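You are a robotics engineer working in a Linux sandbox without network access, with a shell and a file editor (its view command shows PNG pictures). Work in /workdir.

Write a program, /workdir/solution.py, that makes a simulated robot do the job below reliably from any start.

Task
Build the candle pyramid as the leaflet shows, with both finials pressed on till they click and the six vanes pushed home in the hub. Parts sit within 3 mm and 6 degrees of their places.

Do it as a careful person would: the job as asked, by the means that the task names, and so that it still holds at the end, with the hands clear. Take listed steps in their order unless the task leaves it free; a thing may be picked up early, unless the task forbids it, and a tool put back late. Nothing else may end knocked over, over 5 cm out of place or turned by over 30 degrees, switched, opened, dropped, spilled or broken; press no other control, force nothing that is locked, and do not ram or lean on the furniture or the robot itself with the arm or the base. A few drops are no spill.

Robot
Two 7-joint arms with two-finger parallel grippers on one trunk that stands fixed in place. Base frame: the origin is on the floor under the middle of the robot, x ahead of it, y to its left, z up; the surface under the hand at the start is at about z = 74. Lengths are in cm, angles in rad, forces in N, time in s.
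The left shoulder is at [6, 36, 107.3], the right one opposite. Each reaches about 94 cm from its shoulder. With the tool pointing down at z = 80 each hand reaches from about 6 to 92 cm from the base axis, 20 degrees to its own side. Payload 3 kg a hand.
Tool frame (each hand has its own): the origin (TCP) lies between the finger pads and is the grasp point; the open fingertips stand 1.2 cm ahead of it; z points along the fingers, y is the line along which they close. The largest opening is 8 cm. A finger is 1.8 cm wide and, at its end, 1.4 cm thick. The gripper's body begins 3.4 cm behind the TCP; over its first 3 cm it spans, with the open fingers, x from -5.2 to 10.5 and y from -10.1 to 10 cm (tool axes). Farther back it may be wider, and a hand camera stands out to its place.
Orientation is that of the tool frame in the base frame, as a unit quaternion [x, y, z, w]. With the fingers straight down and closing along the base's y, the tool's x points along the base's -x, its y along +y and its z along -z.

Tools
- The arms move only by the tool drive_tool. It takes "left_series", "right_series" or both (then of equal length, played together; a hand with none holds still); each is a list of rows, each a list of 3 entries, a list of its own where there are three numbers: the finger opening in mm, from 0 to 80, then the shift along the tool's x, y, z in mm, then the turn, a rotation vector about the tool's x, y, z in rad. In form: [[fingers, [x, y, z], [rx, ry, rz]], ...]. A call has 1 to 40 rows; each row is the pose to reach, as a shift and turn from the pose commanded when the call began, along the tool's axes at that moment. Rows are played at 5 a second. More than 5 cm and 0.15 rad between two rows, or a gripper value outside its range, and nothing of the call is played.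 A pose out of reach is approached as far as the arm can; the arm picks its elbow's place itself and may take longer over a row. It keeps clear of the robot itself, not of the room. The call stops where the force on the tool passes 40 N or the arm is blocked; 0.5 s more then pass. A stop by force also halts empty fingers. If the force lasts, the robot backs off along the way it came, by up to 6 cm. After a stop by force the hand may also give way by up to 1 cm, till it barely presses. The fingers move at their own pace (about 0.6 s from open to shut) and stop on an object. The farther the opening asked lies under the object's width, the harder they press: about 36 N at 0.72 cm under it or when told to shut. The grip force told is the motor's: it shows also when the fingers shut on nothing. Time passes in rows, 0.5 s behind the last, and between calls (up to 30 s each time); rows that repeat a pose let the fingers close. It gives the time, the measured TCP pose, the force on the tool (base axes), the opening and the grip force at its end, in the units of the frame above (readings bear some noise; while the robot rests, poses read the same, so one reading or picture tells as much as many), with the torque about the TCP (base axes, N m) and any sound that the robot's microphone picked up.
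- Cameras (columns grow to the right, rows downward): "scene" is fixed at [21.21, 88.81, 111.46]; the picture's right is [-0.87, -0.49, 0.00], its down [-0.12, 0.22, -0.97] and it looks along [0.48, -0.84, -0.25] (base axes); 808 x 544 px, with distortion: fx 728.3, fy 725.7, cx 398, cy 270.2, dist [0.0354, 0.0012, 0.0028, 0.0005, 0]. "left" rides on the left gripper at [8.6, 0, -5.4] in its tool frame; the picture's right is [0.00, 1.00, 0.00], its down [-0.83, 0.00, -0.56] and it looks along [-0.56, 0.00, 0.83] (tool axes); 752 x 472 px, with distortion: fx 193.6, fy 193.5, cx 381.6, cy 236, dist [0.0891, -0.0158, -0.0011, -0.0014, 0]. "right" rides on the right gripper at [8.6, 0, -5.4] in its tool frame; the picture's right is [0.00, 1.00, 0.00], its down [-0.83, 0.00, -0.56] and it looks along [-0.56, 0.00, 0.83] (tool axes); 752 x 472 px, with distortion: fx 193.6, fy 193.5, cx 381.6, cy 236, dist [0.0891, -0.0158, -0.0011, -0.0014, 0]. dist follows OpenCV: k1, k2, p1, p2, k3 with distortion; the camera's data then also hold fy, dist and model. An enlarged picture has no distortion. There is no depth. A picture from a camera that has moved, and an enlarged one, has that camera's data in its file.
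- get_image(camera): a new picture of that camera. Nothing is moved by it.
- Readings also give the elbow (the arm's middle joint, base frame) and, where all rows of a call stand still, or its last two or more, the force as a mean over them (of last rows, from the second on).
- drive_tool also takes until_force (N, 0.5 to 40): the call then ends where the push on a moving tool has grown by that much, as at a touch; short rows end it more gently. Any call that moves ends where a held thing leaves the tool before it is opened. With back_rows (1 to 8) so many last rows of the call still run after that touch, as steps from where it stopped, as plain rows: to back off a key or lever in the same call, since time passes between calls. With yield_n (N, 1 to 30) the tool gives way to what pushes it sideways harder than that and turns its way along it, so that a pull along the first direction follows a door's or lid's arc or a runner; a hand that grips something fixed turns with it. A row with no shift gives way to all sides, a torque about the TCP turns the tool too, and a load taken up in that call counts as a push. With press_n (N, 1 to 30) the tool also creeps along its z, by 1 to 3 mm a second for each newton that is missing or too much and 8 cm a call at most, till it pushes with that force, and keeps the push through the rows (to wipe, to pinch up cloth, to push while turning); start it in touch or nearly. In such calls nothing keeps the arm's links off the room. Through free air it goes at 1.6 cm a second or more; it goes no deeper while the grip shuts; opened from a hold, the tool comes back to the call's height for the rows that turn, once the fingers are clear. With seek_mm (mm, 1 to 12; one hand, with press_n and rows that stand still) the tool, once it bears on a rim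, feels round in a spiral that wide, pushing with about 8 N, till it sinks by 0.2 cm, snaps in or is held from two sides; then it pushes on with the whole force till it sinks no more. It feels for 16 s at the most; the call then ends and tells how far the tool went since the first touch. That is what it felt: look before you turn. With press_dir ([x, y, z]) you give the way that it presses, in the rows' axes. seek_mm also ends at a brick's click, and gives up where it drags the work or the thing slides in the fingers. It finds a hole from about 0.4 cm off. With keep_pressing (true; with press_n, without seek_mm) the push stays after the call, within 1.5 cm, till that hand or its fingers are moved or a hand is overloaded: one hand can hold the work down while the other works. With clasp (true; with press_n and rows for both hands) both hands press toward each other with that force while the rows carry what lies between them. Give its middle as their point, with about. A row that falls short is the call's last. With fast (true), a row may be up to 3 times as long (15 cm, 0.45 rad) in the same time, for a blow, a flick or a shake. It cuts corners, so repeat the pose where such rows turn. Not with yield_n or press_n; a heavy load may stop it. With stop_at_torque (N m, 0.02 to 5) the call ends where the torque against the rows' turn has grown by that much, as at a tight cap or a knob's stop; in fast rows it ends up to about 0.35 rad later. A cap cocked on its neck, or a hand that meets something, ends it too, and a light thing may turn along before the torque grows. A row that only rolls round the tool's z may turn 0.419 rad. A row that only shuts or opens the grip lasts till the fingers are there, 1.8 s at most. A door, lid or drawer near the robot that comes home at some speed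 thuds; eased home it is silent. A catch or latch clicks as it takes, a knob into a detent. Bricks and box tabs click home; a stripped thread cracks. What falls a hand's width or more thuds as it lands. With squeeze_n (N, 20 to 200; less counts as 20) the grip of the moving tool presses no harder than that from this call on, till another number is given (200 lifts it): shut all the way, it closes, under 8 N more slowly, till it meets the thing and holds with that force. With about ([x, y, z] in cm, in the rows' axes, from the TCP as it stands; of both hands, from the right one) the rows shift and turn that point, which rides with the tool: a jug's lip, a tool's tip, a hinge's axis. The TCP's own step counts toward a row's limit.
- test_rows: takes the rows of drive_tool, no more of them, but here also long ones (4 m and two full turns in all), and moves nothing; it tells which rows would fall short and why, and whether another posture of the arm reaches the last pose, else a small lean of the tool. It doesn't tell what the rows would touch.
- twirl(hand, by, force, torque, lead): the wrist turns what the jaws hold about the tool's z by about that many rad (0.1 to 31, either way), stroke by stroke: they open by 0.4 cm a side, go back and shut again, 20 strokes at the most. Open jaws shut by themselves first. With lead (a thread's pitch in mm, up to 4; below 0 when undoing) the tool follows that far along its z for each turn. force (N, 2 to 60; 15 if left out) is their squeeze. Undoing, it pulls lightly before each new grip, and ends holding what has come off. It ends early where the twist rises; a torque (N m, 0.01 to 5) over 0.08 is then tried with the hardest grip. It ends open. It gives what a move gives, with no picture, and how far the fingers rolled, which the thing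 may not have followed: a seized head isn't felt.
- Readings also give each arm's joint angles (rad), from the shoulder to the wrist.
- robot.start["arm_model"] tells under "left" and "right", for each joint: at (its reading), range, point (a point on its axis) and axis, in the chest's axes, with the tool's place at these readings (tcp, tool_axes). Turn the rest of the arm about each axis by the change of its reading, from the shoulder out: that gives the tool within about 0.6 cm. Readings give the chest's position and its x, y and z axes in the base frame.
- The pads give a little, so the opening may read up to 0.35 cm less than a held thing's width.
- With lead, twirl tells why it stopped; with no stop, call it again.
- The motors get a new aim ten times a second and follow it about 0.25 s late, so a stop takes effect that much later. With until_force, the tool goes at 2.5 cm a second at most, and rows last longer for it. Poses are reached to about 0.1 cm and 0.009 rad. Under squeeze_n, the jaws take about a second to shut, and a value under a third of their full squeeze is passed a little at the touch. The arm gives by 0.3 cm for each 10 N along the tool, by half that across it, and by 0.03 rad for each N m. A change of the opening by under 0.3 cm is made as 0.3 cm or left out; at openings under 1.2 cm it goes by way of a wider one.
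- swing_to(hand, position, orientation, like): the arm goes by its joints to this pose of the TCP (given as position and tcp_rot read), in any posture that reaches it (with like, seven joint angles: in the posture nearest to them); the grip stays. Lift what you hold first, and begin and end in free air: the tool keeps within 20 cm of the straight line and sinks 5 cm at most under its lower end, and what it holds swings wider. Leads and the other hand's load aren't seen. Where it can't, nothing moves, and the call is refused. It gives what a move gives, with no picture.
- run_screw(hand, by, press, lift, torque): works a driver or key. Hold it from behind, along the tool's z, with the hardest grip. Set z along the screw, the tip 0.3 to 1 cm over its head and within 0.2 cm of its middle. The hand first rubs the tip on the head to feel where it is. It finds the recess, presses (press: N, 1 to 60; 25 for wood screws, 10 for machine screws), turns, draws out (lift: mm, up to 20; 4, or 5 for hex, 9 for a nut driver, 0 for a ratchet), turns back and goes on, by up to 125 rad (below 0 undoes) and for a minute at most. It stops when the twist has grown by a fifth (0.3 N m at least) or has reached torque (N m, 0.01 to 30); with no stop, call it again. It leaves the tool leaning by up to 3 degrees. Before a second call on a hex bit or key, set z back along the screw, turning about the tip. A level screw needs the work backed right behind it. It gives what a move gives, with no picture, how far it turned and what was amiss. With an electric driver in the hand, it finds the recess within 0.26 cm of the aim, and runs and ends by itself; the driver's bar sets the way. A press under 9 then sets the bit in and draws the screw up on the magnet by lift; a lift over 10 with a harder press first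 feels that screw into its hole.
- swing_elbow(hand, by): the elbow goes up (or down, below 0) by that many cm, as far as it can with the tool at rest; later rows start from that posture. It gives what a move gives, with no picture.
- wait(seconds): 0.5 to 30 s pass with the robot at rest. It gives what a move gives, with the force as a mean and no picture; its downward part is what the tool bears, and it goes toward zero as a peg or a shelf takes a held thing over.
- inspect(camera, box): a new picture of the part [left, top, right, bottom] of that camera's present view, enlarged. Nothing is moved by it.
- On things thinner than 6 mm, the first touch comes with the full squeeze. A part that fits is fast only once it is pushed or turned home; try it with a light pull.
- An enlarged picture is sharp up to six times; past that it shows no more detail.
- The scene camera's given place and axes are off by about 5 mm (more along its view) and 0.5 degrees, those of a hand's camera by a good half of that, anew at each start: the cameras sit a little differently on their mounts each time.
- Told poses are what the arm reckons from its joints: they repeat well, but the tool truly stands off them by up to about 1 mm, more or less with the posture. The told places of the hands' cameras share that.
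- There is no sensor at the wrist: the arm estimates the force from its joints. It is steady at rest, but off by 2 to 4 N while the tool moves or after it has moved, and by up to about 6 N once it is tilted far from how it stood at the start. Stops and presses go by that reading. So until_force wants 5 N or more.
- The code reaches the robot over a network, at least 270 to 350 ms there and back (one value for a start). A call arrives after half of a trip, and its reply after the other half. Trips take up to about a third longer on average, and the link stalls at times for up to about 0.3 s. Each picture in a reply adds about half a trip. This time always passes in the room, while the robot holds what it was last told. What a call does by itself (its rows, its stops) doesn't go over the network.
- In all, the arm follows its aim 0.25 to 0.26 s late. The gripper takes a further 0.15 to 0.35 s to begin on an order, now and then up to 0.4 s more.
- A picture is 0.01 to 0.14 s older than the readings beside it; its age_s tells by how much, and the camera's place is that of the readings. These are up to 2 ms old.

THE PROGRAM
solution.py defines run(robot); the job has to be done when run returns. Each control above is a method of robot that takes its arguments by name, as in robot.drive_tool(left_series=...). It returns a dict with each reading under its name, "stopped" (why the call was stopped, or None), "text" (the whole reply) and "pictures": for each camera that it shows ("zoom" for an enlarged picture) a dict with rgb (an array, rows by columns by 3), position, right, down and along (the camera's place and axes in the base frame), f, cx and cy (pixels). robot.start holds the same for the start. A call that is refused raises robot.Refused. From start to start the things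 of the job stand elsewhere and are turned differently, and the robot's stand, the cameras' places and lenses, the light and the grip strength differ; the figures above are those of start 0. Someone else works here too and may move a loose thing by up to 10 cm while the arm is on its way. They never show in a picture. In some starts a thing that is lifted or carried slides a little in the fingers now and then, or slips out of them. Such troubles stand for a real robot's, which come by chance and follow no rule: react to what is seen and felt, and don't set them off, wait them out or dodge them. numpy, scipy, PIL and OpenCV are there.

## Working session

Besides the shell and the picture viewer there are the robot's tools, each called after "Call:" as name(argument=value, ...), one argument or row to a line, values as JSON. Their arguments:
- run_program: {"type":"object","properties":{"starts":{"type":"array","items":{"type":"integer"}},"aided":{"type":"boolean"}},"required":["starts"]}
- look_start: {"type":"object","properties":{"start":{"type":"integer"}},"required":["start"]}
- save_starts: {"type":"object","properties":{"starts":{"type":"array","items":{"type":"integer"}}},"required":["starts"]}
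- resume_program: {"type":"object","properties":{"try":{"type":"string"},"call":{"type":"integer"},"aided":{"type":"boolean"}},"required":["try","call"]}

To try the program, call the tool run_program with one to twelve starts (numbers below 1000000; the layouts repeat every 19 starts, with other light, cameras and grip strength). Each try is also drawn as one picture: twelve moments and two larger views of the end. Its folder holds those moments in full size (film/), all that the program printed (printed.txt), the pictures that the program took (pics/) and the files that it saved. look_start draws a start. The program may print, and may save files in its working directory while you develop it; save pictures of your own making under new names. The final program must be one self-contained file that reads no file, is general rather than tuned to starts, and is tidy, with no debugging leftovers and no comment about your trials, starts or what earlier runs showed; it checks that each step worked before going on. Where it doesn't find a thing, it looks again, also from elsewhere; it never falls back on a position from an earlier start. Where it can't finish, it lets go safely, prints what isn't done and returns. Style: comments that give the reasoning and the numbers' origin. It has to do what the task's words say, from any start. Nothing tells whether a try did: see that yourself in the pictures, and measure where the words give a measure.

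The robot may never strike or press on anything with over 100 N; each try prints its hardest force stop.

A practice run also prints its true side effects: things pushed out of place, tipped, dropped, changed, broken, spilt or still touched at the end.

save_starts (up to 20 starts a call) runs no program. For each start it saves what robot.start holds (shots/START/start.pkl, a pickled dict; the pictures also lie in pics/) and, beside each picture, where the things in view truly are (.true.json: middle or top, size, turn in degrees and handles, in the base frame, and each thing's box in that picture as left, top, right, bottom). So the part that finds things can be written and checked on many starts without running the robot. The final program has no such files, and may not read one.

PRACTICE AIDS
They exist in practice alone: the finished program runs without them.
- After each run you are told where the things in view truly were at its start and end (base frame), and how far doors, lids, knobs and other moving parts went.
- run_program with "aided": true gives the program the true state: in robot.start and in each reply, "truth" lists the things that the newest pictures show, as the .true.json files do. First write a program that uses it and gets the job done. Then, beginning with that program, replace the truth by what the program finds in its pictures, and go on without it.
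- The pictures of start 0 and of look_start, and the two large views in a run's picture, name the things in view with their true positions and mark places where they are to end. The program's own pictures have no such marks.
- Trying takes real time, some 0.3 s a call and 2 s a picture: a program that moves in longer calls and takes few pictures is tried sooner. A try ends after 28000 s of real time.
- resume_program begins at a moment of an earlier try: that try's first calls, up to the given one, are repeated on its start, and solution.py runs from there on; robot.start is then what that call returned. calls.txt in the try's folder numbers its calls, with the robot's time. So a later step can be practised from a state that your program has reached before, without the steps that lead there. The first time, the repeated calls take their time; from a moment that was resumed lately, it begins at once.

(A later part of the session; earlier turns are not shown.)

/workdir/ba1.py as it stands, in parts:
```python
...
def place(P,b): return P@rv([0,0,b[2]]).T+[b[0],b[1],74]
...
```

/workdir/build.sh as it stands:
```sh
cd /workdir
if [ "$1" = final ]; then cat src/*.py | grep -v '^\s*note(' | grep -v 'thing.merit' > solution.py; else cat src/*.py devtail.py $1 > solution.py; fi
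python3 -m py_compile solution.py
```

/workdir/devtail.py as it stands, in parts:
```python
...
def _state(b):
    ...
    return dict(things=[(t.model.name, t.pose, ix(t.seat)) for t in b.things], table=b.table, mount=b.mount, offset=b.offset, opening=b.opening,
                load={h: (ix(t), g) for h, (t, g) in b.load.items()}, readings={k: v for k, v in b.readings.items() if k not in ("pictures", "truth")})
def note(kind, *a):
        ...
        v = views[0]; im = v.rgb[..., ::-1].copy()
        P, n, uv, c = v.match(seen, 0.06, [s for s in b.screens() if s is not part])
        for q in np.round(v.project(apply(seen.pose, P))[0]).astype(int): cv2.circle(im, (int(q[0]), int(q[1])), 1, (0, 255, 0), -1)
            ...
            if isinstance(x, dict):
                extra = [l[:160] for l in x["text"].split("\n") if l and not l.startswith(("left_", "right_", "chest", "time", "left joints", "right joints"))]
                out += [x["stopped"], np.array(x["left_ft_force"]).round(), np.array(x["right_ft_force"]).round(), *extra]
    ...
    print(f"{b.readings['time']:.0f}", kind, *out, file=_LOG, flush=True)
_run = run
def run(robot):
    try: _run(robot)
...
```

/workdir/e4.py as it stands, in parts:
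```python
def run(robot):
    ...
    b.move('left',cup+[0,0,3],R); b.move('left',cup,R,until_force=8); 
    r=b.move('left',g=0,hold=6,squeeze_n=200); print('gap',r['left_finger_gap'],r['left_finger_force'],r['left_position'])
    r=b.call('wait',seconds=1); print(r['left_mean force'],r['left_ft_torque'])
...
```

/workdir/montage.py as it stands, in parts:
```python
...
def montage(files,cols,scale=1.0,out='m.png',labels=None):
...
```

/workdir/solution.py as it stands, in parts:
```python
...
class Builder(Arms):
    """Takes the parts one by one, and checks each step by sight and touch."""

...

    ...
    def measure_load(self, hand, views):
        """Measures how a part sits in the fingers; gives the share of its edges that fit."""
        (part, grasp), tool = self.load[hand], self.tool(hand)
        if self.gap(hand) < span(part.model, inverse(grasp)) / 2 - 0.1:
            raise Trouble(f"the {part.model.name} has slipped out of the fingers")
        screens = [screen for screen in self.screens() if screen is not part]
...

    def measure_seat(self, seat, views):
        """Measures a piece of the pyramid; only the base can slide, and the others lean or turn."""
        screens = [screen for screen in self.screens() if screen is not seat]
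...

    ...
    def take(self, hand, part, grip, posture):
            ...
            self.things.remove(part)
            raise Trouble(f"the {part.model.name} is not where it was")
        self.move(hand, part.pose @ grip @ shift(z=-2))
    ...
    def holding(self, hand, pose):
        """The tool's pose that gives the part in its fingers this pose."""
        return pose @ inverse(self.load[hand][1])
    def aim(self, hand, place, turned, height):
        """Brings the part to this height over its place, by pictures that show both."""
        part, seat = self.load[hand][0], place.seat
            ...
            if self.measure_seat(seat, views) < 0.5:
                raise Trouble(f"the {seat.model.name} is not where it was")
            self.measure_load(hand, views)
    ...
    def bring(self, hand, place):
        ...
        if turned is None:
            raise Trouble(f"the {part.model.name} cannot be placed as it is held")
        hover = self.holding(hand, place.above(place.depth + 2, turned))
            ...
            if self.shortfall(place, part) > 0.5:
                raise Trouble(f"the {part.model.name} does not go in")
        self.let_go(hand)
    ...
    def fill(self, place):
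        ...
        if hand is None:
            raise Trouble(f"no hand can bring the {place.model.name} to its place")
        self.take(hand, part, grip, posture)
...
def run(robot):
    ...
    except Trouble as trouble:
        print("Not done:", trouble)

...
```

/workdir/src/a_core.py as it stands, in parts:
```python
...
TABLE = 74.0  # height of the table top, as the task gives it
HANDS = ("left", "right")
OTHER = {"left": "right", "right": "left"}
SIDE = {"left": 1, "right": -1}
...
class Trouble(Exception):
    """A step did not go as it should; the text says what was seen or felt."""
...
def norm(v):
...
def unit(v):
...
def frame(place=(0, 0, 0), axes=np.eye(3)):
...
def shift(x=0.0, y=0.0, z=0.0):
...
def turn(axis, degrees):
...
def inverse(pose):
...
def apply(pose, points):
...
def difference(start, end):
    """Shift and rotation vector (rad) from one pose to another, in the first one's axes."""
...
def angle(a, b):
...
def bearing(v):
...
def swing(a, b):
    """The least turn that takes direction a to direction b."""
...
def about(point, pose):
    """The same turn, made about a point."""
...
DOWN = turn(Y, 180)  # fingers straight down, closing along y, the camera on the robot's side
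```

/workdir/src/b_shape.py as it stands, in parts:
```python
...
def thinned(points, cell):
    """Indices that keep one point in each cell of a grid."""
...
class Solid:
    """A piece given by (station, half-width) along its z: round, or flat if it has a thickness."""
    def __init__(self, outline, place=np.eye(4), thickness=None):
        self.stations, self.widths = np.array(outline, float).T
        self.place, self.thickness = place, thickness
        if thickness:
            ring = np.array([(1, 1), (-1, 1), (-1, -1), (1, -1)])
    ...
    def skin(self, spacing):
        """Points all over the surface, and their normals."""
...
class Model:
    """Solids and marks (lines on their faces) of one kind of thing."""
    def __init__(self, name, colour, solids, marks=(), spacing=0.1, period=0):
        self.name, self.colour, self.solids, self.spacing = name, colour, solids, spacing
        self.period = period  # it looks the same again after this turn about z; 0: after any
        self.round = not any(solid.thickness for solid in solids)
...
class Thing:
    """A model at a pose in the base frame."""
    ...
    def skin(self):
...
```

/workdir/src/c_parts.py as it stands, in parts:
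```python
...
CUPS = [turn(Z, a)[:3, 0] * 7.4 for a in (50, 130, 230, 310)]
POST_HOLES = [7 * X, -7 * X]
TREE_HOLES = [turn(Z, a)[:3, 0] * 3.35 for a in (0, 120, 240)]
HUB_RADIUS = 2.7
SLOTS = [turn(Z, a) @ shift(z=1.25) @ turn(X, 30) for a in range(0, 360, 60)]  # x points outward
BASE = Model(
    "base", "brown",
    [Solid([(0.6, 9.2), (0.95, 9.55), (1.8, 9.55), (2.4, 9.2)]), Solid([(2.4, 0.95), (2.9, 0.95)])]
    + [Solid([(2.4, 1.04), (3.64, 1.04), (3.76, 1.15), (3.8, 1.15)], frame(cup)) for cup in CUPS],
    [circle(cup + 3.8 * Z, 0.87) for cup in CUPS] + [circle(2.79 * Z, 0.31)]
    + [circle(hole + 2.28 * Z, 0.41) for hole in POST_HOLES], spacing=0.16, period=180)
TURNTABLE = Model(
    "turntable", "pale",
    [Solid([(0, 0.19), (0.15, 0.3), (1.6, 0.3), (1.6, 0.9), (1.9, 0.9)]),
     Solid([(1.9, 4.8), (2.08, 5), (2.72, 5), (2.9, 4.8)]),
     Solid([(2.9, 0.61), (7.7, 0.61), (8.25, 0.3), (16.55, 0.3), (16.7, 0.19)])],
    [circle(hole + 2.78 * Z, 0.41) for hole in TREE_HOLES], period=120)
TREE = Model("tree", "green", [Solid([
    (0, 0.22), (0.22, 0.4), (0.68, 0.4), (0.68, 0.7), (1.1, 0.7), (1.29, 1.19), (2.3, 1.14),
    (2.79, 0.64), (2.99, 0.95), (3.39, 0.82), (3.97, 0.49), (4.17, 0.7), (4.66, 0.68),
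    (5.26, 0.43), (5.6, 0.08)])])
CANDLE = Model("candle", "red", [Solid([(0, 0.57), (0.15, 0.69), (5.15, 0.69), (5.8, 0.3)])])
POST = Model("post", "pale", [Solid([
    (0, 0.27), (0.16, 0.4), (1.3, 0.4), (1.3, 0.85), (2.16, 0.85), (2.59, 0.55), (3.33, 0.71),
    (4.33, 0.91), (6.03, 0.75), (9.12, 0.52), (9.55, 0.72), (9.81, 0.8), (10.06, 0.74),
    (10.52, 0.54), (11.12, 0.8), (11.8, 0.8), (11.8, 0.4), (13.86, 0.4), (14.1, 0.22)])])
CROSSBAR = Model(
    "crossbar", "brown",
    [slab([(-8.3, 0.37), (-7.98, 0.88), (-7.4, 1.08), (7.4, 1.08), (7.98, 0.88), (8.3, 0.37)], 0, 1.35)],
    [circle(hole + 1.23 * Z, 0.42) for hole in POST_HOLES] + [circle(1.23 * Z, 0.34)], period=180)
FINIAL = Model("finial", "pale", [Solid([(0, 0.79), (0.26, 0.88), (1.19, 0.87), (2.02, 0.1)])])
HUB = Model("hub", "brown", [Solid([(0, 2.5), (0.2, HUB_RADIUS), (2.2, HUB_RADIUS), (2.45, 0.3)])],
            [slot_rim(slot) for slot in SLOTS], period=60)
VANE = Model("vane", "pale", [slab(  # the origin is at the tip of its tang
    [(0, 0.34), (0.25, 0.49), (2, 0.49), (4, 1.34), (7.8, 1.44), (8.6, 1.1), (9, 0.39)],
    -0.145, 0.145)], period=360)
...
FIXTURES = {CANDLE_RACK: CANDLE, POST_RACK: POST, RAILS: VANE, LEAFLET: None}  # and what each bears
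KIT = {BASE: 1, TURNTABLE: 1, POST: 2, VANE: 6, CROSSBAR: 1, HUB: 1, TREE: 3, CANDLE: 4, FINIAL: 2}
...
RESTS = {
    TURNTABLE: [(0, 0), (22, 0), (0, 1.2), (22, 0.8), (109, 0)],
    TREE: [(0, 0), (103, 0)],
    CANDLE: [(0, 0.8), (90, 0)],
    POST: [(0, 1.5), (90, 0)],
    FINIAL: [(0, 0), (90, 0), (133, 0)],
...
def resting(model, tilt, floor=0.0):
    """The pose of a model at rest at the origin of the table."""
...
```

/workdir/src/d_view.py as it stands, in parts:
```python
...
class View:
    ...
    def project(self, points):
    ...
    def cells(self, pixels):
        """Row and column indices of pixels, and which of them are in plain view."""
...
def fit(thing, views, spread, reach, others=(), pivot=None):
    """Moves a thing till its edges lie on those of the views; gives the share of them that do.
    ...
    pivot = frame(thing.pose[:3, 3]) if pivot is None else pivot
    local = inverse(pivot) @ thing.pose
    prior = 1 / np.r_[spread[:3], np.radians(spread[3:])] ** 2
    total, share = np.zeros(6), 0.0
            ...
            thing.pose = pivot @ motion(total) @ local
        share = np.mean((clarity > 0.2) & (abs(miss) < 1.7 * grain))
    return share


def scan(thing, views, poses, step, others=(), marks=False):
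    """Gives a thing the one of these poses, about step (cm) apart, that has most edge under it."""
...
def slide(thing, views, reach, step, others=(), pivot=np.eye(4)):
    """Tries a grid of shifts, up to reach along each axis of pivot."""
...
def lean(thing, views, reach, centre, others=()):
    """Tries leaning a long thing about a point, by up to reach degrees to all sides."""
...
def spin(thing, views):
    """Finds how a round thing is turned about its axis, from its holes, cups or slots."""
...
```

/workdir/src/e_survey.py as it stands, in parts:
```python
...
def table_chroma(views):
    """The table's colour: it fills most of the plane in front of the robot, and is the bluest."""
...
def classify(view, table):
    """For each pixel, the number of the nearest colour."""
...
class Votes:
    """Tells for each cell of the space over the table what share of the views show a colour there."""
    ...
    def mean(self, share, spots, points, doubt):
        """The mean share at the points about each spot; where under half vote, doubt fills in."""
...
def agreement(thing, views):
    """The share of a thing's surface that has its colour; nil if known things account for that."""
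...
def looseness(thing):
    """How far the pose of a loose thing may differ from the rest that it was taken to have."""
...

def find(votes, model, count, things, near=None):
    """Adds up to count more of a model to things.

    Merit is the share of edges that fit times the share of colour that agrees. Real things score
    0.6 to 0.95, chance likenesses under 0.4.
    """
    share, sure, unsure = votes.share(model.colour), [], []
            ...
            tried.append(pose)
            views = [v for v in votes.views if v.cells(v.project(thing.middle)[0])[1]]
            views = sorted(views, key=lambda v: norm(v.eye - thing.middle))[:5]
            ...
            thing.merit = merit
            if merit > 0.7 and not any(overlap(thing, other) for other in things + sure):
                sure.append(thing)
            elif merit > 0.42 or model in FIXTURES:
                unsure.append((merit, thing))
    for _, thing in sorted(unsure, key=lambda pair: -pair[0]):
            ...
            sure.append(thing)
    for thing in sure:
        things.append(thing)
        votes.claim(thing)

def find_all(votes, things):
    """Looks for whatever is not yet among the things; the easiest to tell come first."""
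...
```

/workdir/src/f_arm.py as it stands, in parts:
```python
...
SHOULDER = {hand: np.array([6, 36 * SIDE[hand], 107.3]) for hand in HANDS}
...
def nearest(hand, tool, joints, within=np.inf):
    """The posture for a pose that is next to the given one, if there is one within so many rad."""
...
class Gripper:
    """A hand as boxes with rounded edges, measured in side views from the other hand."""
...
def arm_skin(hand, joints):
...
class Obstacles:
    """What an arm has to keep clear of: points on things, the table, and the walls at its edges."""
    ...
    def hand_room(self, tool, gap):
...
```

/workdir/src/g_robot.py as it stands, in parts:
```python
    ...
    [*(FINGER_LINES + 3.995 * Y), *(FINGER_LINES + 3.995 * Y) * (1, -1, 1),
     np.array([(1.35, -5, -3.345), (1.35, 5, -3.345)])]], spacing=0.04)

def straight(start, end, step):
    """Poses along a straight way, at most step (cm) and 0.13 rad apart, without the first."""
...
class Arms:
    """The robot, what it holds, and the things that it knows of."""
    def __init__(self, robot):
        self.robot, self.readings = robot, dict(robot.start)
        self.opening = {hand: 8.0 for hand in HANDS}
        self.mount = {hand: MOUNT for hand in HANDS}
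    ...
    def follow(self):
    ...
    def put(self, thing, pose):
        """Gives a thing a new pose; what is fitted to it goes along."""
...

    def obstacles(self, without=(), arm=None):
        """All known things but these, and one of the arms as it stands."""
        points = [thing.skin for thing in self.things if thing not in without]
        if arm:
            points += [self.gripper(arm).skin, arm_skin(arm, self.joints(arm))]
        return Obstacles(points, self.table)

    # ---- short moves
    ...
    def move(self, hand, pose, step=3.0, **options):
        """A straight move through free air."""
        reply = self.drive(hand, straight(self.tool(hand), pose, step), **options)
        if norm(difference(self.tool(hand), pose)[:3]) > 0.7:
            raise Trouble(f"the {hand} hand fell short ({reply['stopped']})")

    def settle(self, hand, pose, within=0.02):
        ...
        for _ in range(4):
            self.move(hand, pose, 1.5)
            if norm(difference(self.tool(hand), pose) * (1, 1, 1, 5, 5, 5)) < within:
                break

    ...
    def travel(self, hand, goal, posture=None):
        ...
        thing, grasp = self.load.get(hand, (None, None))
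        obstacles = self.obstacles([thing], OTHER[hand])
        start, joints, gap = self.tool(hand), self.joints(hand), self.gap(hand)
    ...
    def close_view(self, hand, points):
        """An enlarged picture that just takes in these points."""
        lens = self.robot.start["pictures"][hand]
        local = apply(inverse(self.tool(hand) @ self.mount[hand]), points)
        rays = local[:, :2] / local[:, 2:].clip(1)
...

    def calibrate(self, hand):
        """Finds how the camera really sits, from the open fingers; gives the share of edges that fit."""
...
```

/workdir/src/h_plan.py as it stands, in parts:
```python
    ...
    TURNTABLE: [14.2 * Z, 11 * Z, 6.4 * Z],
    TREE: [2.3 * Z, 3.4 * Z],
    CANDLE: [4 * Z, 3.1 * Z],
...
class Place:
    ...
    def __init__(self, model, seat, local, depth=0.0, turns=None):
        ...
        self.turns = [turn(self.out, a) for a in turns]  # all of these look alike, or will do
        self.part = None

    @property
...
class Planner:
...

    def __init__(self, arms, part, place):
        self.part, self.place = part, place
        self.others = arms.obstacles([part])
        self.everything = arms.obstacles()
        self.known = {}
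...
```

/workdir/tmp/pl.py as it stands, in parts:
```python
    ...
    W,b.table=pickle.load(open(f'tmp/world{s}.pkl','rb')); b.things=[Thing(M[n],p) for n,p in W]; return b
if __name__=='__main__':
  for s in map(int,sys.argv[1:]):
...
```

View /workdir/tmp/m.png

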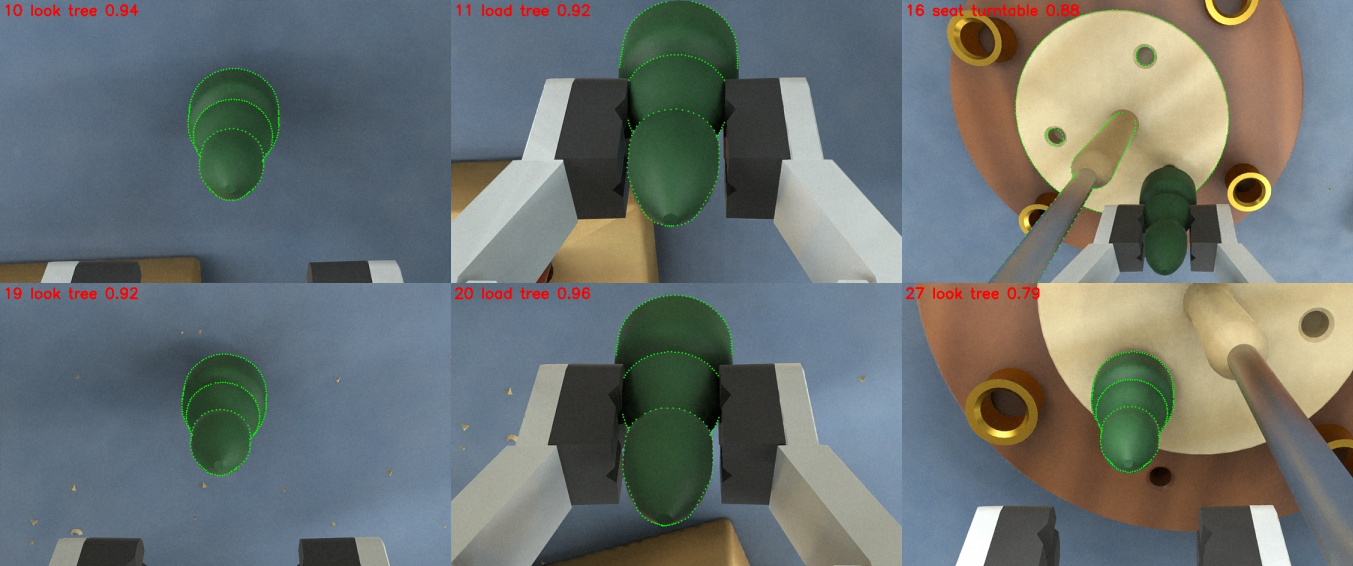

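```bash
cd /workdir/runs/010_start3; sed -n '43,54p' dev.txt | cut -c1-260; cd ../..; python3 -c "
from montage import montage
montage([f'runs/010_start3/o{n:03d}.jpg' for n in (21,23,25)]+['runs/010_start3/film/'+sorted(__import__('os').listdir('runs/010_start3/film'))[6]],2,.75,'tmp/m.png')"
```

```text
175 miss [-0.06  0.07 -1.52] [ 0.5  0.4 -0.4]
180 seat #23 turntable 0.87 [-0.03 -0.01 -0.01] [ 0. -0. -0.]
180 load #24 tree 0.92 [-0.01 -0.    0.01] [-0.1  0.3 -0. ]
180 miss [-0.06  0.07  0.03] [-0.2  0.1 -0.5]
185 seat #25 turntable 0.85 [ 0.03  0.02 -0.  ] [ 0.   0.  -0.2]
185 load #26 tree 0.92 [-0.  0.  0.] [0.  0.1 0. ]
185 miss [ 0.03 -0.02 -0.05] [-0.1  0.2 -0.1]
191 down -0.13 None [-0. -0. -0.] [ 0.  1. -0.] stops so far: 1, the hardest at 40 N
194 push -0.23 None [-1.  0.  6.] [ 0.  1. -0.] stops so far: 1, the hardest at 40 N
197 look #27 tree 0.79 [-0.08  0.01  0.  ] [-0.2  0.2 -5. ]
197 rest [ 0.03  0.01 -0.22] [ 0.  -0.1 -4.9]
197 plan tree [81.1 38.  76.8] 8.1 left [0.04 0.07 3.69] pitch 15
```

View /workdir/tmp/m.png

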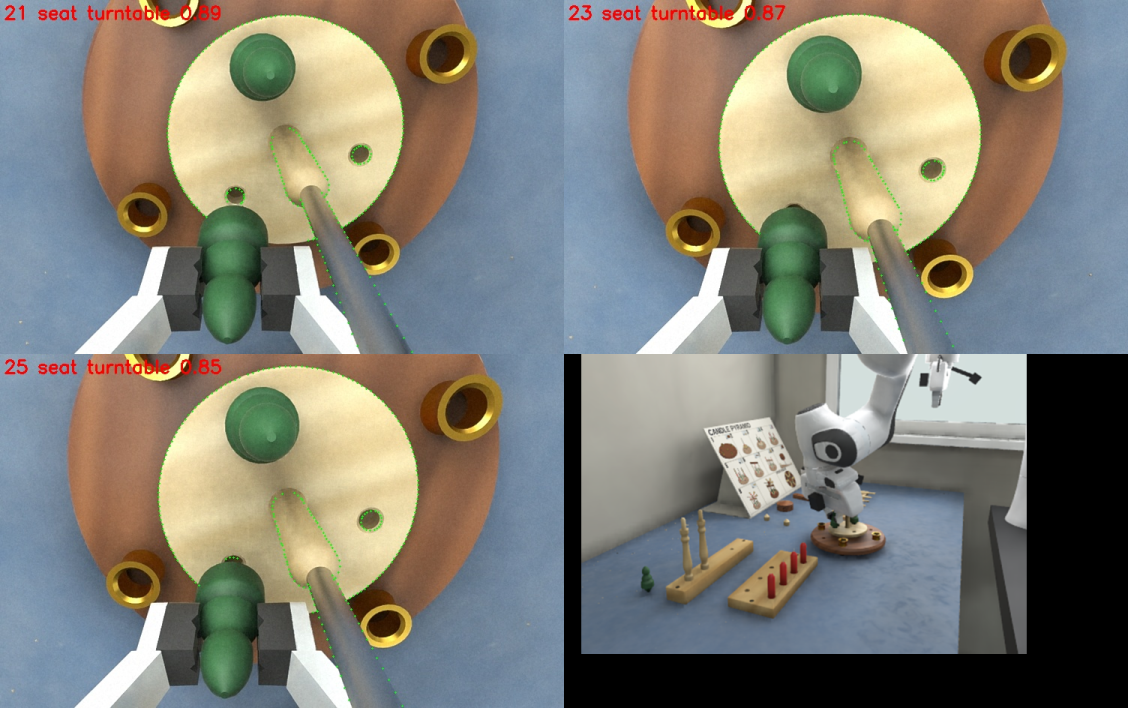

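```bash
cd /workdir; python3 - <<'E'
def edit(f,*pairs):
    s=open(f).read()
    for a,b in pairs:
        assert a in s,(f,a)
        s=s.replace(a,b)
    open(f,'w').write(s)
edit('src/b_shape.py',
('''        self.stations, self.widths = np.array(outline, float).T
        self.place, self.thickness = place, thickness
''','''        self.outline, self.place, self.thickness = outline, place, thickness
        self.stations, self.widths = np.array(outline, float).T
'''),
('''        self.name, self.colour, self.solids, self.spacing = name, colour, solids, spacing
''','''        self.name, self.colour, self.solids, self.marks = name, colour, solids, marks
        self.spacing = spacing
'''))
open('src/b_shape.py','a').write('''

def united(thing, riders):
    """A thing and those fitted to it, as one."""
    model, back = thing.model, inverse(thing.pose)
    if riders:
        solids = [Solid(s.outline, back @ rider.pose @ s.place, s.thickness)
                  for rider in riders for s in rider.model.solids]
        model = Model(model.name, model.colour, model.solids + solids, model.marks, model.spacing, 360)
    return Thing(model, thing.pose)
''')
edit('src/d_view.py',
('''    local = inverse(pivot) @ thing.pose
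''','''    local, before = inverse(pivot) @ thing.pose, thing.pose
'''),
('''        share = np.mean((clarity > 0.2) & (abs(miss) < 1.7 * grain))
''','''        share = np.mean((clarity > 0.2) & (abs(miss) < 1.7 * grain))
    if not thing.model.period:  # its turn about its own axis does not show, so it stays as it was
        thing.pose = frame(thing.pose[:3, 3], (swing(before[:3, 2], thing.pose[:3, 2]) @ before)[:3, :3])
'''))
edit('src/g_robot.py',
('''(1.35, 5, -3.345)])]], spacing=0.04)''','''(1.35, 5, -3.345)])]], spacing=0.04, period=360)'''),
('''        """A straight move through free air."""
        reply = self.drive(hand, straight(self.tool(hand), pose, step), **options)
        if norm(difference(self.tool(hand), pose)[:3]) > 0.7:
            raise Trouble(f"the {hand} hand fell short ({reply['stopped']})")
''','''        """A straight move through free air; it takes a second go if the arm began under load."""
        for _ in range(2):
            stopped = self.drive(hand, straight(self.tool(hand), pose, step), **options)["stopped"]
            if norm(difference(self.tool(hand), pose)[:3]) < 0.5:
                return
            if stopped:
                break
        raise Trouble(f"the {hand} hand fell short: {stopped or 'out of reach'}")
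'''),
('''            self.move(hand, pose, 1.5)
''','''            self.move(hand, pose, 1.5)
            note("settle", difference(self.tool(hand), pose))
'''))
edit('src/e_survey.py',
('''    for thing in sure:
        things.append(thing)''','''    for thing in sure:
        thing.pose = squared(thing)
        things.append(thing)'''),
('''def find(votes''','''def squared(thing):
    """The pose of a thing that stands about level, made exactly so: the fit tells height less well."""
    for tilt, floor in RESTS.get(thing.model, [(0, 0)]):
        rest = turn(Z, bearing(thing.pose[:3, 0])) @ resting(thing.model, tilt, floor)
        offset = thing.middle - apply(rest, thing.model.middle)
        if not tilt and angle(thing.pose[:3, 2], Z) < 6 and abs(offset[2]) < 0.65:
            return shift(*offset[:2]) @ rest
    return thing.pose


def find(votes'''))
edit('src/c_parts.py',("CANDLE: [(0, 0.8), (90, 0)],","CANDLE: [(0, 0.8), (0, 0), (90, 0)],"),("POST: [(0, 1.5), (90, 0)],","POST: [(0, 1.5), (0, 0), (90, 0)],"))
edit('src/h_plan.py',("TREE: [2.3 * Z, 3.4 * Z]","TREE: [2.3 * Z, 3.65 * Z]"),
('''    def __init__(self, arms, part, place):
        self.part, self.place = part, place
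        self.others = arms.obstacles([part])
''','''    def __init__(self, arms, part, place, helper=()):
        """helper are points on the other arm, if that is to hold the seat."""
        self.part, self.place = part, place
        self.others = arms.obstacles([part], helper)
'''),
("        self.part = None\n",""))
edit('src/g_robot.py',
('''    def obstacles(self, without=(), arm=None):
        """All known things but these, and one of the arms as it stands."""
        points = [thing.skin for thing in self.things if thing not in without]
        if arm:
            points += [self.gripper(arm).skin, arm_skin(arm, self.joints(arm))]
        return Obstacles(points, self.table)
''','''    def bulk(self, hand):
        return [self.gripper(hand).skin, arm_skin(hand, self.joints(hand))]

    def obstacles(self, without=(), more=()):
        return Obstacles([thing.skin for thing in self.things if thing not in without] + list(more), self.table)
'''),
("self.obstacles([thing], OTHER[hand])","self.obstacles([thing], self.bulk(OTHER[hand]))"))
open('src/h_plan.py','a').write('''

def free_spots(arms, part):
    """Spots on the table where a part can wait, the best first."""
    spots = np.array(list(itertools.product(range(36, 72, 2), range(-40, 41, 2))), float)
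    room = cKDTree(arms.obstacles([part]).points[:, :2]).query(spots)[0] - part.model.radius / 2
    room = np.minimum(room, spots[:, 0] - arms.table[0, 0] - 6)
    cost = norm(spots - (50, 18 * np.sign(part.middle[1]))) / 6 + (11 - room).clip(0)
    order = np.argsort(cost)[:(room > 4).sum()]
    return spots[order[thinned(spots[order], 12)][:3]]


def steadying(arms, hub, slot, vane, place):
    """How to hold the hub while a vane goes in: (hand, tool as it grips, posture, turn to make).

    The pads take the hub from both sides of the slot, between its neighbours. The hand then turns
    the slot to where the other hand can best bring the vane.
    """
    helper = max(HANDS, key=lambda hand: norm(SHOULDER[hand] - vane.middle))
    obstacles, axis = arms.obstacles([hub]), hub.pose[:3, 2]
    facing = bearing((hub.pose @ slot)[:3, 0])
    options = []
    for height, pitch, spun in itertools.product((2.1, 2.5), (0, 15, -15, 30, -30), (0, 180)):
        grip = turn(Z, bearing(slot[:3, 0]) + spun) @ shift(z=height) @ turn(Y, pitch) @ DOWN @ shift(z=-PAD)
        tool = hub.pose @ grip
        if min(obstacles.hand_room(tool @ shift(z=-z), 2 * (HUB_RADIUS + SPARE)) for z in (0, 1, 3)) < -0.1:
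            continue
        for way in range(-60, 61, 30):
            by = (way - 90 * SIDE[helper] - facing + 180) % 360 - 180
            half, whole = (about(hub.pose[:3, 3], turn(axis, by * share)) for share in (0.5, 1))
            if abs(by) < 85:
                cost, middle = obstacles.posture(helper, half @ tool, [tool, whole @ tool])
                if middle is not None:
                    options.append((cost + abs(pitch) / 25 + height, by, tool, whole, middle))
    best = np.inf, None
    for cost, by, tool, whole, middle in sorted(options, key=lambda option: option[0]):
        if cost + 4 > best[0]:
            break
        before = hub.pose
        arms.put(hub, whole @ before)
        bulk = [Gripper(whole @ tool, 2 * HUB_RADIUS).skin, arm_skin(helper, nearest(helper, whole @ tool, middle))]
        cost += Planner(arms, vane, place, bulk).best_grip([OTHER[helper]])[0]
        arms.put(hub, before)
        if cost < best[0]:
            best = cost, (helper, tool, nearest(helper, tool, middle), by)
    return best
''')
E
cat > src/i_job.py <<'E'


# ---------------------------------------------------------------- the job

# Poses (x, y, height over the table, turn) from which one hand sees its half of the table.
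OUTLOOKS = [(40, 28, 31, 0), (55, 10, 31, 55), (68, 28, 30, 0), (60, 32, 31, -70), (58, 18, 31, -175)]

# For each part: how far up (a vane: out) its origin sits on its seat, how deep it slides in, and
# the push it gets. Push fits take up to 25 N; the others only need to be felt to touch.
FITS = {
    TURNTABLE: (1.3, 1.6, 6), TREE: (2.03, 0.9, 6), CANDLE: (2.4, 1.4, 6), POST: (1.1, 1.3, 8),
    CROSSBAR: (12.9, 5.1, 8), FINIAL: (13.1, 1.0, 28), HUB: (15.25, 1.45, 10), VANE: (0.75, 1.95, 28),
}
GIVE = 0.03  # cm that the arm gives for each newton along the tool, and half that across it


def on(seat, model, spot=np.eye(4)):
    level, depth, _ = FITS[model]
    return Place(model, seat, spot @ frame(level * (X if model is VANE else Z)), depth)


class Builder(Arms):
    """Takes the parts one by one, and checks each step by sight and touch."""

    helper = None  # the hand that holds the hub

    # ---- finding things

    def wide_views(self, hand):
        self.park(OTHER[hand])
        views = []
        for x, y, height, yaw in OUTLOOKS:
            self.travel(hand, shift(x, y * SIDE[hand], TABLE + height) @ turn(Z, yaw * SIDE[hand]) @ DOWN)
            views.append(self.wide_view(hand))
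        table = table_chroma(views)
        for view in views:
            view.colours = classify(view, table)
        return views

    def survey(self):
        """Looks over the whole table, forgets loose things that have gone, and finds what lacks."""
        votes = Votes([view for hand in HANDS for view in self.wide_views(hand)])
        self.table = votes.table
        for thing in [thing for model in KIT for thing in self.loose(model)]:
            seen = Thing(thing.model, thing.pose)
            if merit(seen, votes, self.things, thing) < 0.42 or norm(seen.middle - thing.middle) > 1:
                self.things.remove(thing)
        find_all(votes, self.things)

    def loose(self, model):
        return [thing for thing in self.things if thing.model is model and not thing.seat]

    def riders(self, seat):
        return [thing for thing in self.things if thing.seat is seat]

    def screens(self, *seen):
        """All that may stand in front of these things in a picture."""
        return [thing for thing in self.things if thing not in seen] + [self.gripper(hand) for hand in HANDS]

    def look_at(self, hand, part):
        """Measures a part from close by; False if it is not where it was."""
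        corners = np.array(list(itertools.product((-1, 1), repeat=3)))
        views = [self.close_view(hand, (part.skin[::7, None] + corners).reshape(-1, 3))]
        screens, best = self.screens(part), (0.47, None)
        # One picture tells little of depth, so height and tilt are let go only if that fits better.
        for spread in (0.5, 0.5, 0.06, 0.7, 0.7, 5), (0.5, 0.5, 0.4, 6, 6, 5):
            seen = Thing(part.model, part.pose)
            slide(seen, views, (0.9, 0.9, 0), 0.15, screens)
            share = fit(seen, views, spread, 0.35, screens, frame(seen.middle))
            note("look", part, views, seen, share)
            if share > best[0] + 0.08:
                best = share, seen.pose
            if share > 0.87:
                break
        if best[1] is not None:
            self.put(part, best[1])
        return best[1] is not None

    def measure_load(self, hand, views):
        """Measures how a part sits in the fingers; gives the share of its edges that fit."""
        part, tool = self.check_load(hand), self.tool(hand)
        screens, pads = self.screens(part), tool @ shift(z=PAD)
        seen = Thing(part.model, part.pose)
        share = fit(seen, views, (0.15, 0.03, 0.15, 1, 4, 1), 0.2, screens, pads)
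        if share < 0.75:  # it may have slid or swivelled between the pads
            rival, steps = Thing(part.model, part.pose), np.arange(-1, 1.01, 0.2)
            scan(rival, views, [pads @ shift(x, 0, z) @ turn(Y, a) @ inverse(pads) @ part.pose
                                for x in steps for z in steps for a in range(-24, 25, 3)], 0.2, screens)
            rival_share = fit(rival, views, (0.3, 0.03, 0.3, 1, 6, 1), 0.3, screens, pads)
            if rival_share > share + 0.08:
                seen, share = rival, rival_share
        note("load", part, views, seen, share, pads)
        if share > 0.45:
            self.load[hand] = part, inverse(tool) @ seen.pose
            self.follow()
        return share

    def check_load(self, hand):
        part = self.load[hand][0]
        if self.gap(hand) < 0.2:  # the thinnest hold, the spindle, is 0.6 wide
            self.things.remove(self.load.pop(hand)[0])
            raise Trouble(f"the {part.model.name} has slipped out of the fingers")
        return part

    def measure_seat(self, seat, views, riders=()):
        """Measures a piece of the pyramid; only the base can slide, and the others lean or turn."""
        seen, screens = united(seat, riders), self.screens(seat, *riders)
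        spread = {BASE: (0.3, 0.3, 0.08, 0.2, 0.2, 2), TURNTABLE: (0.08, 0.08, 0.06, 1, 1, 10),
                  HUB: (0.2, 0.2, 0.1, 1, 1, 5)}.get(seat.model, (0.08, 0.08, 0.06, 0.7, 0.7, 0.1))
        share = fit(seen, views, spread, 0.35, screens)
        note("seat", seat, views, seen, share)
        if share < 0.5:
            raise Trouble(f"the {seat.model.name} is not where it was")
        self.put(seat, seen.pose)

    # ---- taking and fitting

    def take(self, hand, part, grip, posture):
        width = span(part.model, grip)
        if not self.helper:
            self.park(OTHER[hand])
        self.fingers(hand, width + 2 * SPARE)
        ready = part.pose @ grip @ shift(z=-APPROACH)
        self.travel(hand, ready, nearest(hand, ready, posture))
        if not self.look_at(hand, part):
            self.things.remove(part)
            raise Trouble(f"the {part.model.name} is not where it was")
        self.close_on(hand, part.pose @ grip, width, FITS.get(part.model, (0, 0, 30))[2] > 20)
        self.load[hand] = part, inverse(self.tool(hand)) @ part.pose
        self.move(hand, frame(2.5 * way_out(part)) @ self.tool(hand), 1)
        views = [self.close_view(hand, part.skin)]
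        if part.model in (TURNTABLE, HUB):
            spin(part, views)
            self.load[hand] = part, inverse(self.tool(hand)) @ part.pose
        self.measure_load(hand, views)

    def close_on(self, hand, tool, width, firmly):
        self.move(hand, tool @ shift(z=-2))
        self.move(hand, tool, 0.7, until_force=10)
        self.fingers(hand, 0, squeeze_n=200 if firmly else 35)
        note("gap", self.gap(hand), width, self.readings[hand + "_finger_force"])
        if not width - 0.45 < self.gap(hand) < width + 0.15:  # the pads give by up to 0.35
            raise Trouble(f"the fingers shut to {self.gap(hand):.2f} cm instead of {width:.2f}")

    def holding(self, hand, pose):
        """The tool's pose that gives the part in its fingers this pose."""
        return pose @ inverse(self.load[hand][1])

    def aim(self, hand, place, turned, height):
        """Brings the part to this height over its place, by pictures that show both."""
        part, seat = self.load[hand][0], place.seat
        for _ in range(4):
            near = seat.skin[norm(seat.skin - place.pose[:3, 3]) < (20 if seat.model is BASE else 9)]
            views = [self.close_view(hand, np.vstack([part.skin, near]))]
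            self.measure_seat(seat, views, self.riders(seat) if part.model is TREE else ())
            self.measure_load(hand, views)
            miss = difference(part.pose, place.above(height, turned))
            note("miss", miss)
            self.settle(hand, self.holding(hand, place.above(height, turned)))
            if norm(miss[:3]) < (0.04 if part.model is VANE else 0.12) and norm(miss[3:5]) < 0.03:
                break

    def push(self, hand, place, **options):
        """Presses the part toward its place, and lets the arm spring back; gives what is left to go."""
        part, tool = self.load[hand][0], self.tool(hand)
        way = -place.pose[:3, :3] @ place.out @ tool[:3, :3]
        force = FITS[part.model][2]
        reply = self.drive(hand, [tool] * (12 if force > 20 else 7), press_n=force, press_dir=way.tolist(), **options)
        note("push", self.shortfall(place, part), reply)
        self.drive(hand, [self.tool(hand) @ frame(-force * GIVE * way * (0.5, 0.5, 1) * (2 if self.helper else 1) * 0.8)] * 2)
        note("relax", self.shortfall(place, part), self.readings)
        return self.shortfall(place, part)

    def shortfall(self, place, part):
        return apply(inverse(place.pose), part.pose[:3, 3]) @ place.out

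    def bring(self, hand, place):
        part, grasp = self.load[hand]
        planner = Planner(self, part, place, self.bulk(self.helper) if self.helper else ())
        _, turned, posture = planner.best_turn(hand, inverse(grasp))
        if turned is None:
            raise Trouble(f"the {part.model.name} cannot be placed as it is held")
        hover = self.holding(hand, place.above(place.depth + 2, turned))
        self.travel(hand, hover, nearest(hand, hover, posture))
        self.check_load(hand)
        if place.seat:
            self.insert(hand, place, turned)
        else:
            self.measure_load(hand, [self.close_view(hand, part.skin)])
            goal = self.holding(hand, place.above(-0.08, turned))
            self.drive(hand, straight(self.tool(hand), goal, 0.25), until_force=6)
        self.let_go(hand)
        if not self.look_at(hand, part):
            self.things.remove(part)
            raise Trouble(f"the {part.model.name} has not stayed where it was put")
        note("rest", difference(place.above(0, turned), part.pose))
        part.seat = place.seat

    def insert(self, hand, place, turned):
        part = self.load[hand][0]
        for attempt in range(3):
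            self.aim(hand, place, turned, place.depth + (0.25 if part.model is VANE else 0.4))
            goal = self.holding(hand, place.above(0, turned))
            reply = self.drive(hand, straight(self.tool(hand), goal, 0.25), until_force=8)
            note("down", self.shortfall(place, part), reply)
            on_rim = self.shortfall(place, part) > place.depth - 0.4
            if self.push(hand, place, **({"seek_mm": 3} if on_rim else {})) < 0.5:
                return
            self.move(hand, self.holding(hand, place.above(place.depth + 1, turned)), 1)
        raise Trouble(f"the {part.model.name} does not go in")

    def let_go(self, hand):
        self.load.pop(hand, None)
        self.fingers(hand, self.gap(hand) + 2 * SPARE + 0.1)
        self.move(hand, self.tool(hand) @ shift(z=-4), 1.5)

    def occupant(self, place):
        for thing in self.riders(place.seat):
            if thing.model is place.model and norm(thing.pose[:3, 3] - place.pose[:3, 3]) < 0.5:
                return thing
        return None

    def carry(self, parts, place, hands=HANDS):
        """Brings the first of these parts that a hand can bring; False if there is none."""
        for part in parts:
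            part.pose = levelled(part)
            planner = Planner(self, part, place, self.bulk(self.helper) if self.helper else ())
            cost, hand, grip, posture = planner.best_grip(hands)
            note("plan", part, cost, hand, grip)
            if hand:
                self.take(hand, part, grip, posture)
                self.bring(hand, place)
                return True
        return False

    def fill(self, place):
        if not self.occupant(place) and not self.carry(self.loose(place.model), place):
            raise Trouble(f"no hand can bring the {place.model.name} to its place")
        return self.occupant(place)

    # ---- the fan

    def turn_hub(self, hub, degrees):
        start, centre, axis = self.tool(self.helper), hub.pose[:3, 3], hub.pose[:3, 2]
        turns = [about(centre, turn(axis, a)) for a in np.linspace(0, degrees, int(abs(degrees) / 5) + 2)[1:]]
        reply = self.drive(self.helper, [step @ start for step in turns])
        note("turn", degrees, difference(self.tool(self.helper), turns[-1] @ start), reply)
        self.put(hub, self.tool(self.helper) @ inverse(start) @ hub.pose)

    def fit_vane(self, hub):
        vane = self.loose(VANE)[0]
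        empty = [slot for slot in SLOTS if not self.occupant(on(hub, VANE, slot))]
        plans = [(steadying(self, hub, slot, vane, on(hub, VANE, slot)), slot) for slot in empty]
        (cost, plan), slot = min(plans, key=lambda pair: pair[0][0])
        if plan is None:
            raise Trouble("no way for two hands to fit the next vane")
        helper, tool, posture, degrees = plan
        grip = inverse(hub.pose) @ tool
        note("plan", hub, cost, helper, grip)
        self.fingers(helper, 2 * (HUB_RADIUS + SPARE))
        self.travel(helper, tool @ shift(z=-3), nearest(helper, tool @ shift(z=-3), posture))
        riders = self.riders(hub)
        self.measure_seat(hub, [self.close_view(helper, united(hub, riders).skin)], riders)
        self.close_on(helper, hub.pose @ grip, 2 * HUB_RADIUS, True)
        self.helper = helper
        self.turn_hub(hub, degrees)
        if not self.carry([vane], on(hub, VANE, slot), [OTHER[helper]]):
            raise Trouble("no way to bring the vane")
        self.move(OTHER[helper], frame(8 * unit((hub.pose @ slot)[:3, 0] + Z)) @ self.tool(OTHER[helper]))
        self.helper = None
        self.let_go(helper)

    def build(self):
        if not self.things:
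            for hand in HANDS:
                self.park(hand)
                note("calibrate", self.calibrate(hand))
            self.survey()
            site = building_site(self, self.loose(BASE)[0])
            if site is not None:
                self.carry(self.loose(BASE), Place(BASE, None, shift(*site, TABLE), turns=range(0, 360, 20)))
        base = self.loose(BASE)[0]
        turntable = self.fill(on(base, TURNTABLE, turn(Z, 90)))
        for hole in TREE_HOLES:
            self.fill(on(turntable, TREE, frame(hole)))
        for cup in CUPS:
            self.fill(on(base, CANDLE, frame(cup)))
        posts = [self.fill(on(base, POST, frame(hole))) for hole in POST_HOLES]
        self.fill(on(base, CROSSBAR))
        for post in posts:
            self.fill(on(post, FINIAL))
        hub = self.fill(on(turntable, HUB, turn(Z, 30)))
        while len(self.riders(hub)) < 6:
            self.fit_vane(hub)
        for hand in HANDS:
            self.park(hand)


def run(robot):
    builder = Builder(robot)
    try:
        builder.build()
    except Trouble as trouble:
        print("Not done:", trouble)
E
python3 - <<'E'
exec(open('/dev/stdin').read()) if 0 else None
s=open('/workdir/src/e_survey.py').read()
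a=s[s.index("            views = [v for v in votes.views if v.cells"):s.index("            if merit > 0.7 and")]
s=s.replace(a,'''            thing.merit = score = merit(thing, votes, things)
''').replace("if merit > 0.7 and","if score > 0.7 and").replace("elif merit > 0.42 or","elif score > 0.42 or").replace("unsure.append((merit, thing))","unsure.append((score, thing))")
s=s.replace('''    """Adds up to count more of a model to things.

    Merit is the share of edges that fit times the share of colour that agrees. Real things score
    0.6 to 0.95, chance likenesses under 0.4.
    """''','''    """Adds up to count more of a model to things, trying its usual rests first."""''')
s=s.replace('''def squared(''','''def merit(thing, votes, things, itself=None):
    """Fits a guess, and tells how well edges and colour bear it out: over 0.7 is beyond doubt."""
    model, others = thing.model, [other for other in things if other is not itself]
    views = [view for view in votes.views if view.cells(view.project(thing.middle)[0])[1]]
    views = sorted(views, key=lambda view: norm(view.eye - thing.middle))[:5]
    if not views:
        return 0.0
    reach = (2, 5, 0) if model in FIXTURES else (1, 1, 0)
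    slide(thing, views, reach, 0.33, others, turn(Z, bearing(thing.pose[:3, 0])))
    if model is TURNTABLE:
        lean(thing, views, 24, apply(thing.pose, 2.4 * Z), others)
    if model.round and model.period:
        spin(thing, views)
    return fit(thing, views, looseness(thing), 0.6, others) * agreement(thing, views) ** 0.5


def squared(''')
open('/workdir/src/e_survey.py','w').write(s)
s=open('/workdir/devtail.py').read()
s=s.replace('''_run = run
''','''_c0 = Arms.call
def _call(self, name, **k):
    try: r = _c0(self, name, **k)
    except self.robot.Refused as e: note("REFUSED", name, str(e)[:120]); raise
    if "press_n" not in k and (r["stopped"] or max(norm(np.array(r[h + "_ft_force"])) for h in HANDS) > 13):
        note("STOP" if r["stopped"] else "FORCE", name, "<".join(f.name for f in _tb.extract_stack()[-2:-6:-1]), r)
    return r
Arms.call = _call
_run = run
''').replace('''"left joints", "right joints"))''','''"left joints", "right joints", "stops so far"))''').replace("if s is not part])","if s is not part and (getattr(s, 'seat', None) is not part or seen.model is part.model)])")
open('/workdir/devtail.py','w').write(s)
open('/workdir/mkres.py','w').write('''# python3 mkres.py RUN TIME -> tmp/res.py (state restore) and prints the call number
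import sys,pickle,base64,glob
d='runs/'+sys.argv[1]; f=min(glob.glob(d+'/state_[0-9]*.pkl'),key=lambda f:abs(float(f.split('state_')[1][:-4])-float(sys.argv[2])))
st=pickle.load(open(f,'rb')); t=st['readings']['time']
calls=[l.split() for l in open(d+'/calls.txt') if l[0].isdigit()]
n=[c for c in calls if float(c[1])<=t+.06 and c[3]!='inspect'][-1]
lens={h:{k:v for k,v in pickle.load(open('shots/0/start.pkl','rb'))['pictures'][h].items() if k!='rgb'} for h in('left','right')}
open('tmp/res.py','w').write(f"""
import base64 as _b64
_ST=_pk.loads(_b64.b64decode({base64.b64encode(pickle.dumps((st,lens)))!r}))
_i1=Arms.__init__
def _init2(self,robot):
    _i1(self,robot); st,lens=_ST; M={{m.name:m for m in list(KIT)+list(FIXTURES)}}
    self.lens=lens; self.things=[Thing(M[n],p) for n,p,_ in st['things']]
    for t,(_,_,i) in zip(self.things,st['things']): t.seat=None if i is None else self.things[i]
    self.table,self.mount,self.offset,self.opening=st['table'],st['mount'],st['offset'],st['opening']
    self.readings={{**st['readings'],**self.readings}}
Arms.__init__=_init2
""")
print(f,n)
''')
s=open('/workdir/src/g_robot.py').read()
s=s.replace('''        lens = self.robot.start["pictures"][hand]
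''','''        lens = self.lens[hand]
''').replace('''        self.opening = {hand: 8.0''','''        self.lens = robot.start["pictures"]
        self.opening = {hand: 8.0''')
open('/workdir/src/g_robot.py','w').write(s)
E
python3 mkres.py 010_start3 565; bash build.sh tmp/res.py
cat > tmp/pv.py <<'E'
from pl import *
def restore(f):
    st=pickle.load(open(f,'rb')); st=st.get('state',st); r=R(); r.start=dict(st['readings'],pictures=None); b=Builder(r)
    b.things=[Thing(M[n],p) for n,p,_ in st['things']]
    for t,(_,_,i) in zip(b.things,st['things']): t.seat=None if i is None else b.things[i]
    b.table,b.mount,b.offset,b.opening=st['table'],st['mount'],st['offset'],st['opening']; b.load={h:(b.things[i],g) for h,(i,g) in st['load'].items()}
    return b
if __name__=='__main__':
    b=restore('runs/010_start3/state_end.pkl'); tt=[t for t in b.things if t.model is TURNTABLE][0]; hub=b.loose(HUB)[0]; hub.pose=on(tt,HUB,turn(Z,30)).pose; hub.seat=tt
    for k in range(6):
        t0=time.time(); vane=b.loose(VANE)[0]; empty=[s for s in SLOTS if not b.occupant(on(hub,VANE,s))]
        (cost,plan),slot=min([(steadying(b,hub,s,vane,on(hub,VANE,s)),s) for s in empty],key=lambda p:p[0][0])
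        if plan is None: print('none',time.time()-t0); break
        h,tool,q,by=plan; g=inverse(hub.pose@turn(Z,bearing(slot[:3,0])))@tool; W=about(hub.pose[:3,3],turn(Z,by)); b.put(hub,W@hub.pose)
        c,h2,grip,_=Planner(b,vane,on(hub,VANE,slot),[Gripper(W@tool,5.4).skin]).best_grip([OTHER[h]])
        print(f'{time.time()-t0:.0f}s {cost:.1f}',h,'by',round(by),'to',round(bearing((hub.pose@slot)[:3,0])),'helper x,z',g[:3,0].round(2),g[:3,2].round(2),g[2,3].round(1),'vane',grip[:3,3],grip[:3,0].round(2),grip[:3,2].round(2))
        vane.pose=on(hub,VANE,slot).pose; vane.seat=hub
E
export OMP_NUM_THREADS=1; timeout 500 python3 tmp/pv.py
```

```text
runs/010_start3/state_564.6.pkl ['369', '564.6', 's', 'drive_tool']
none 184.89124035835266
```

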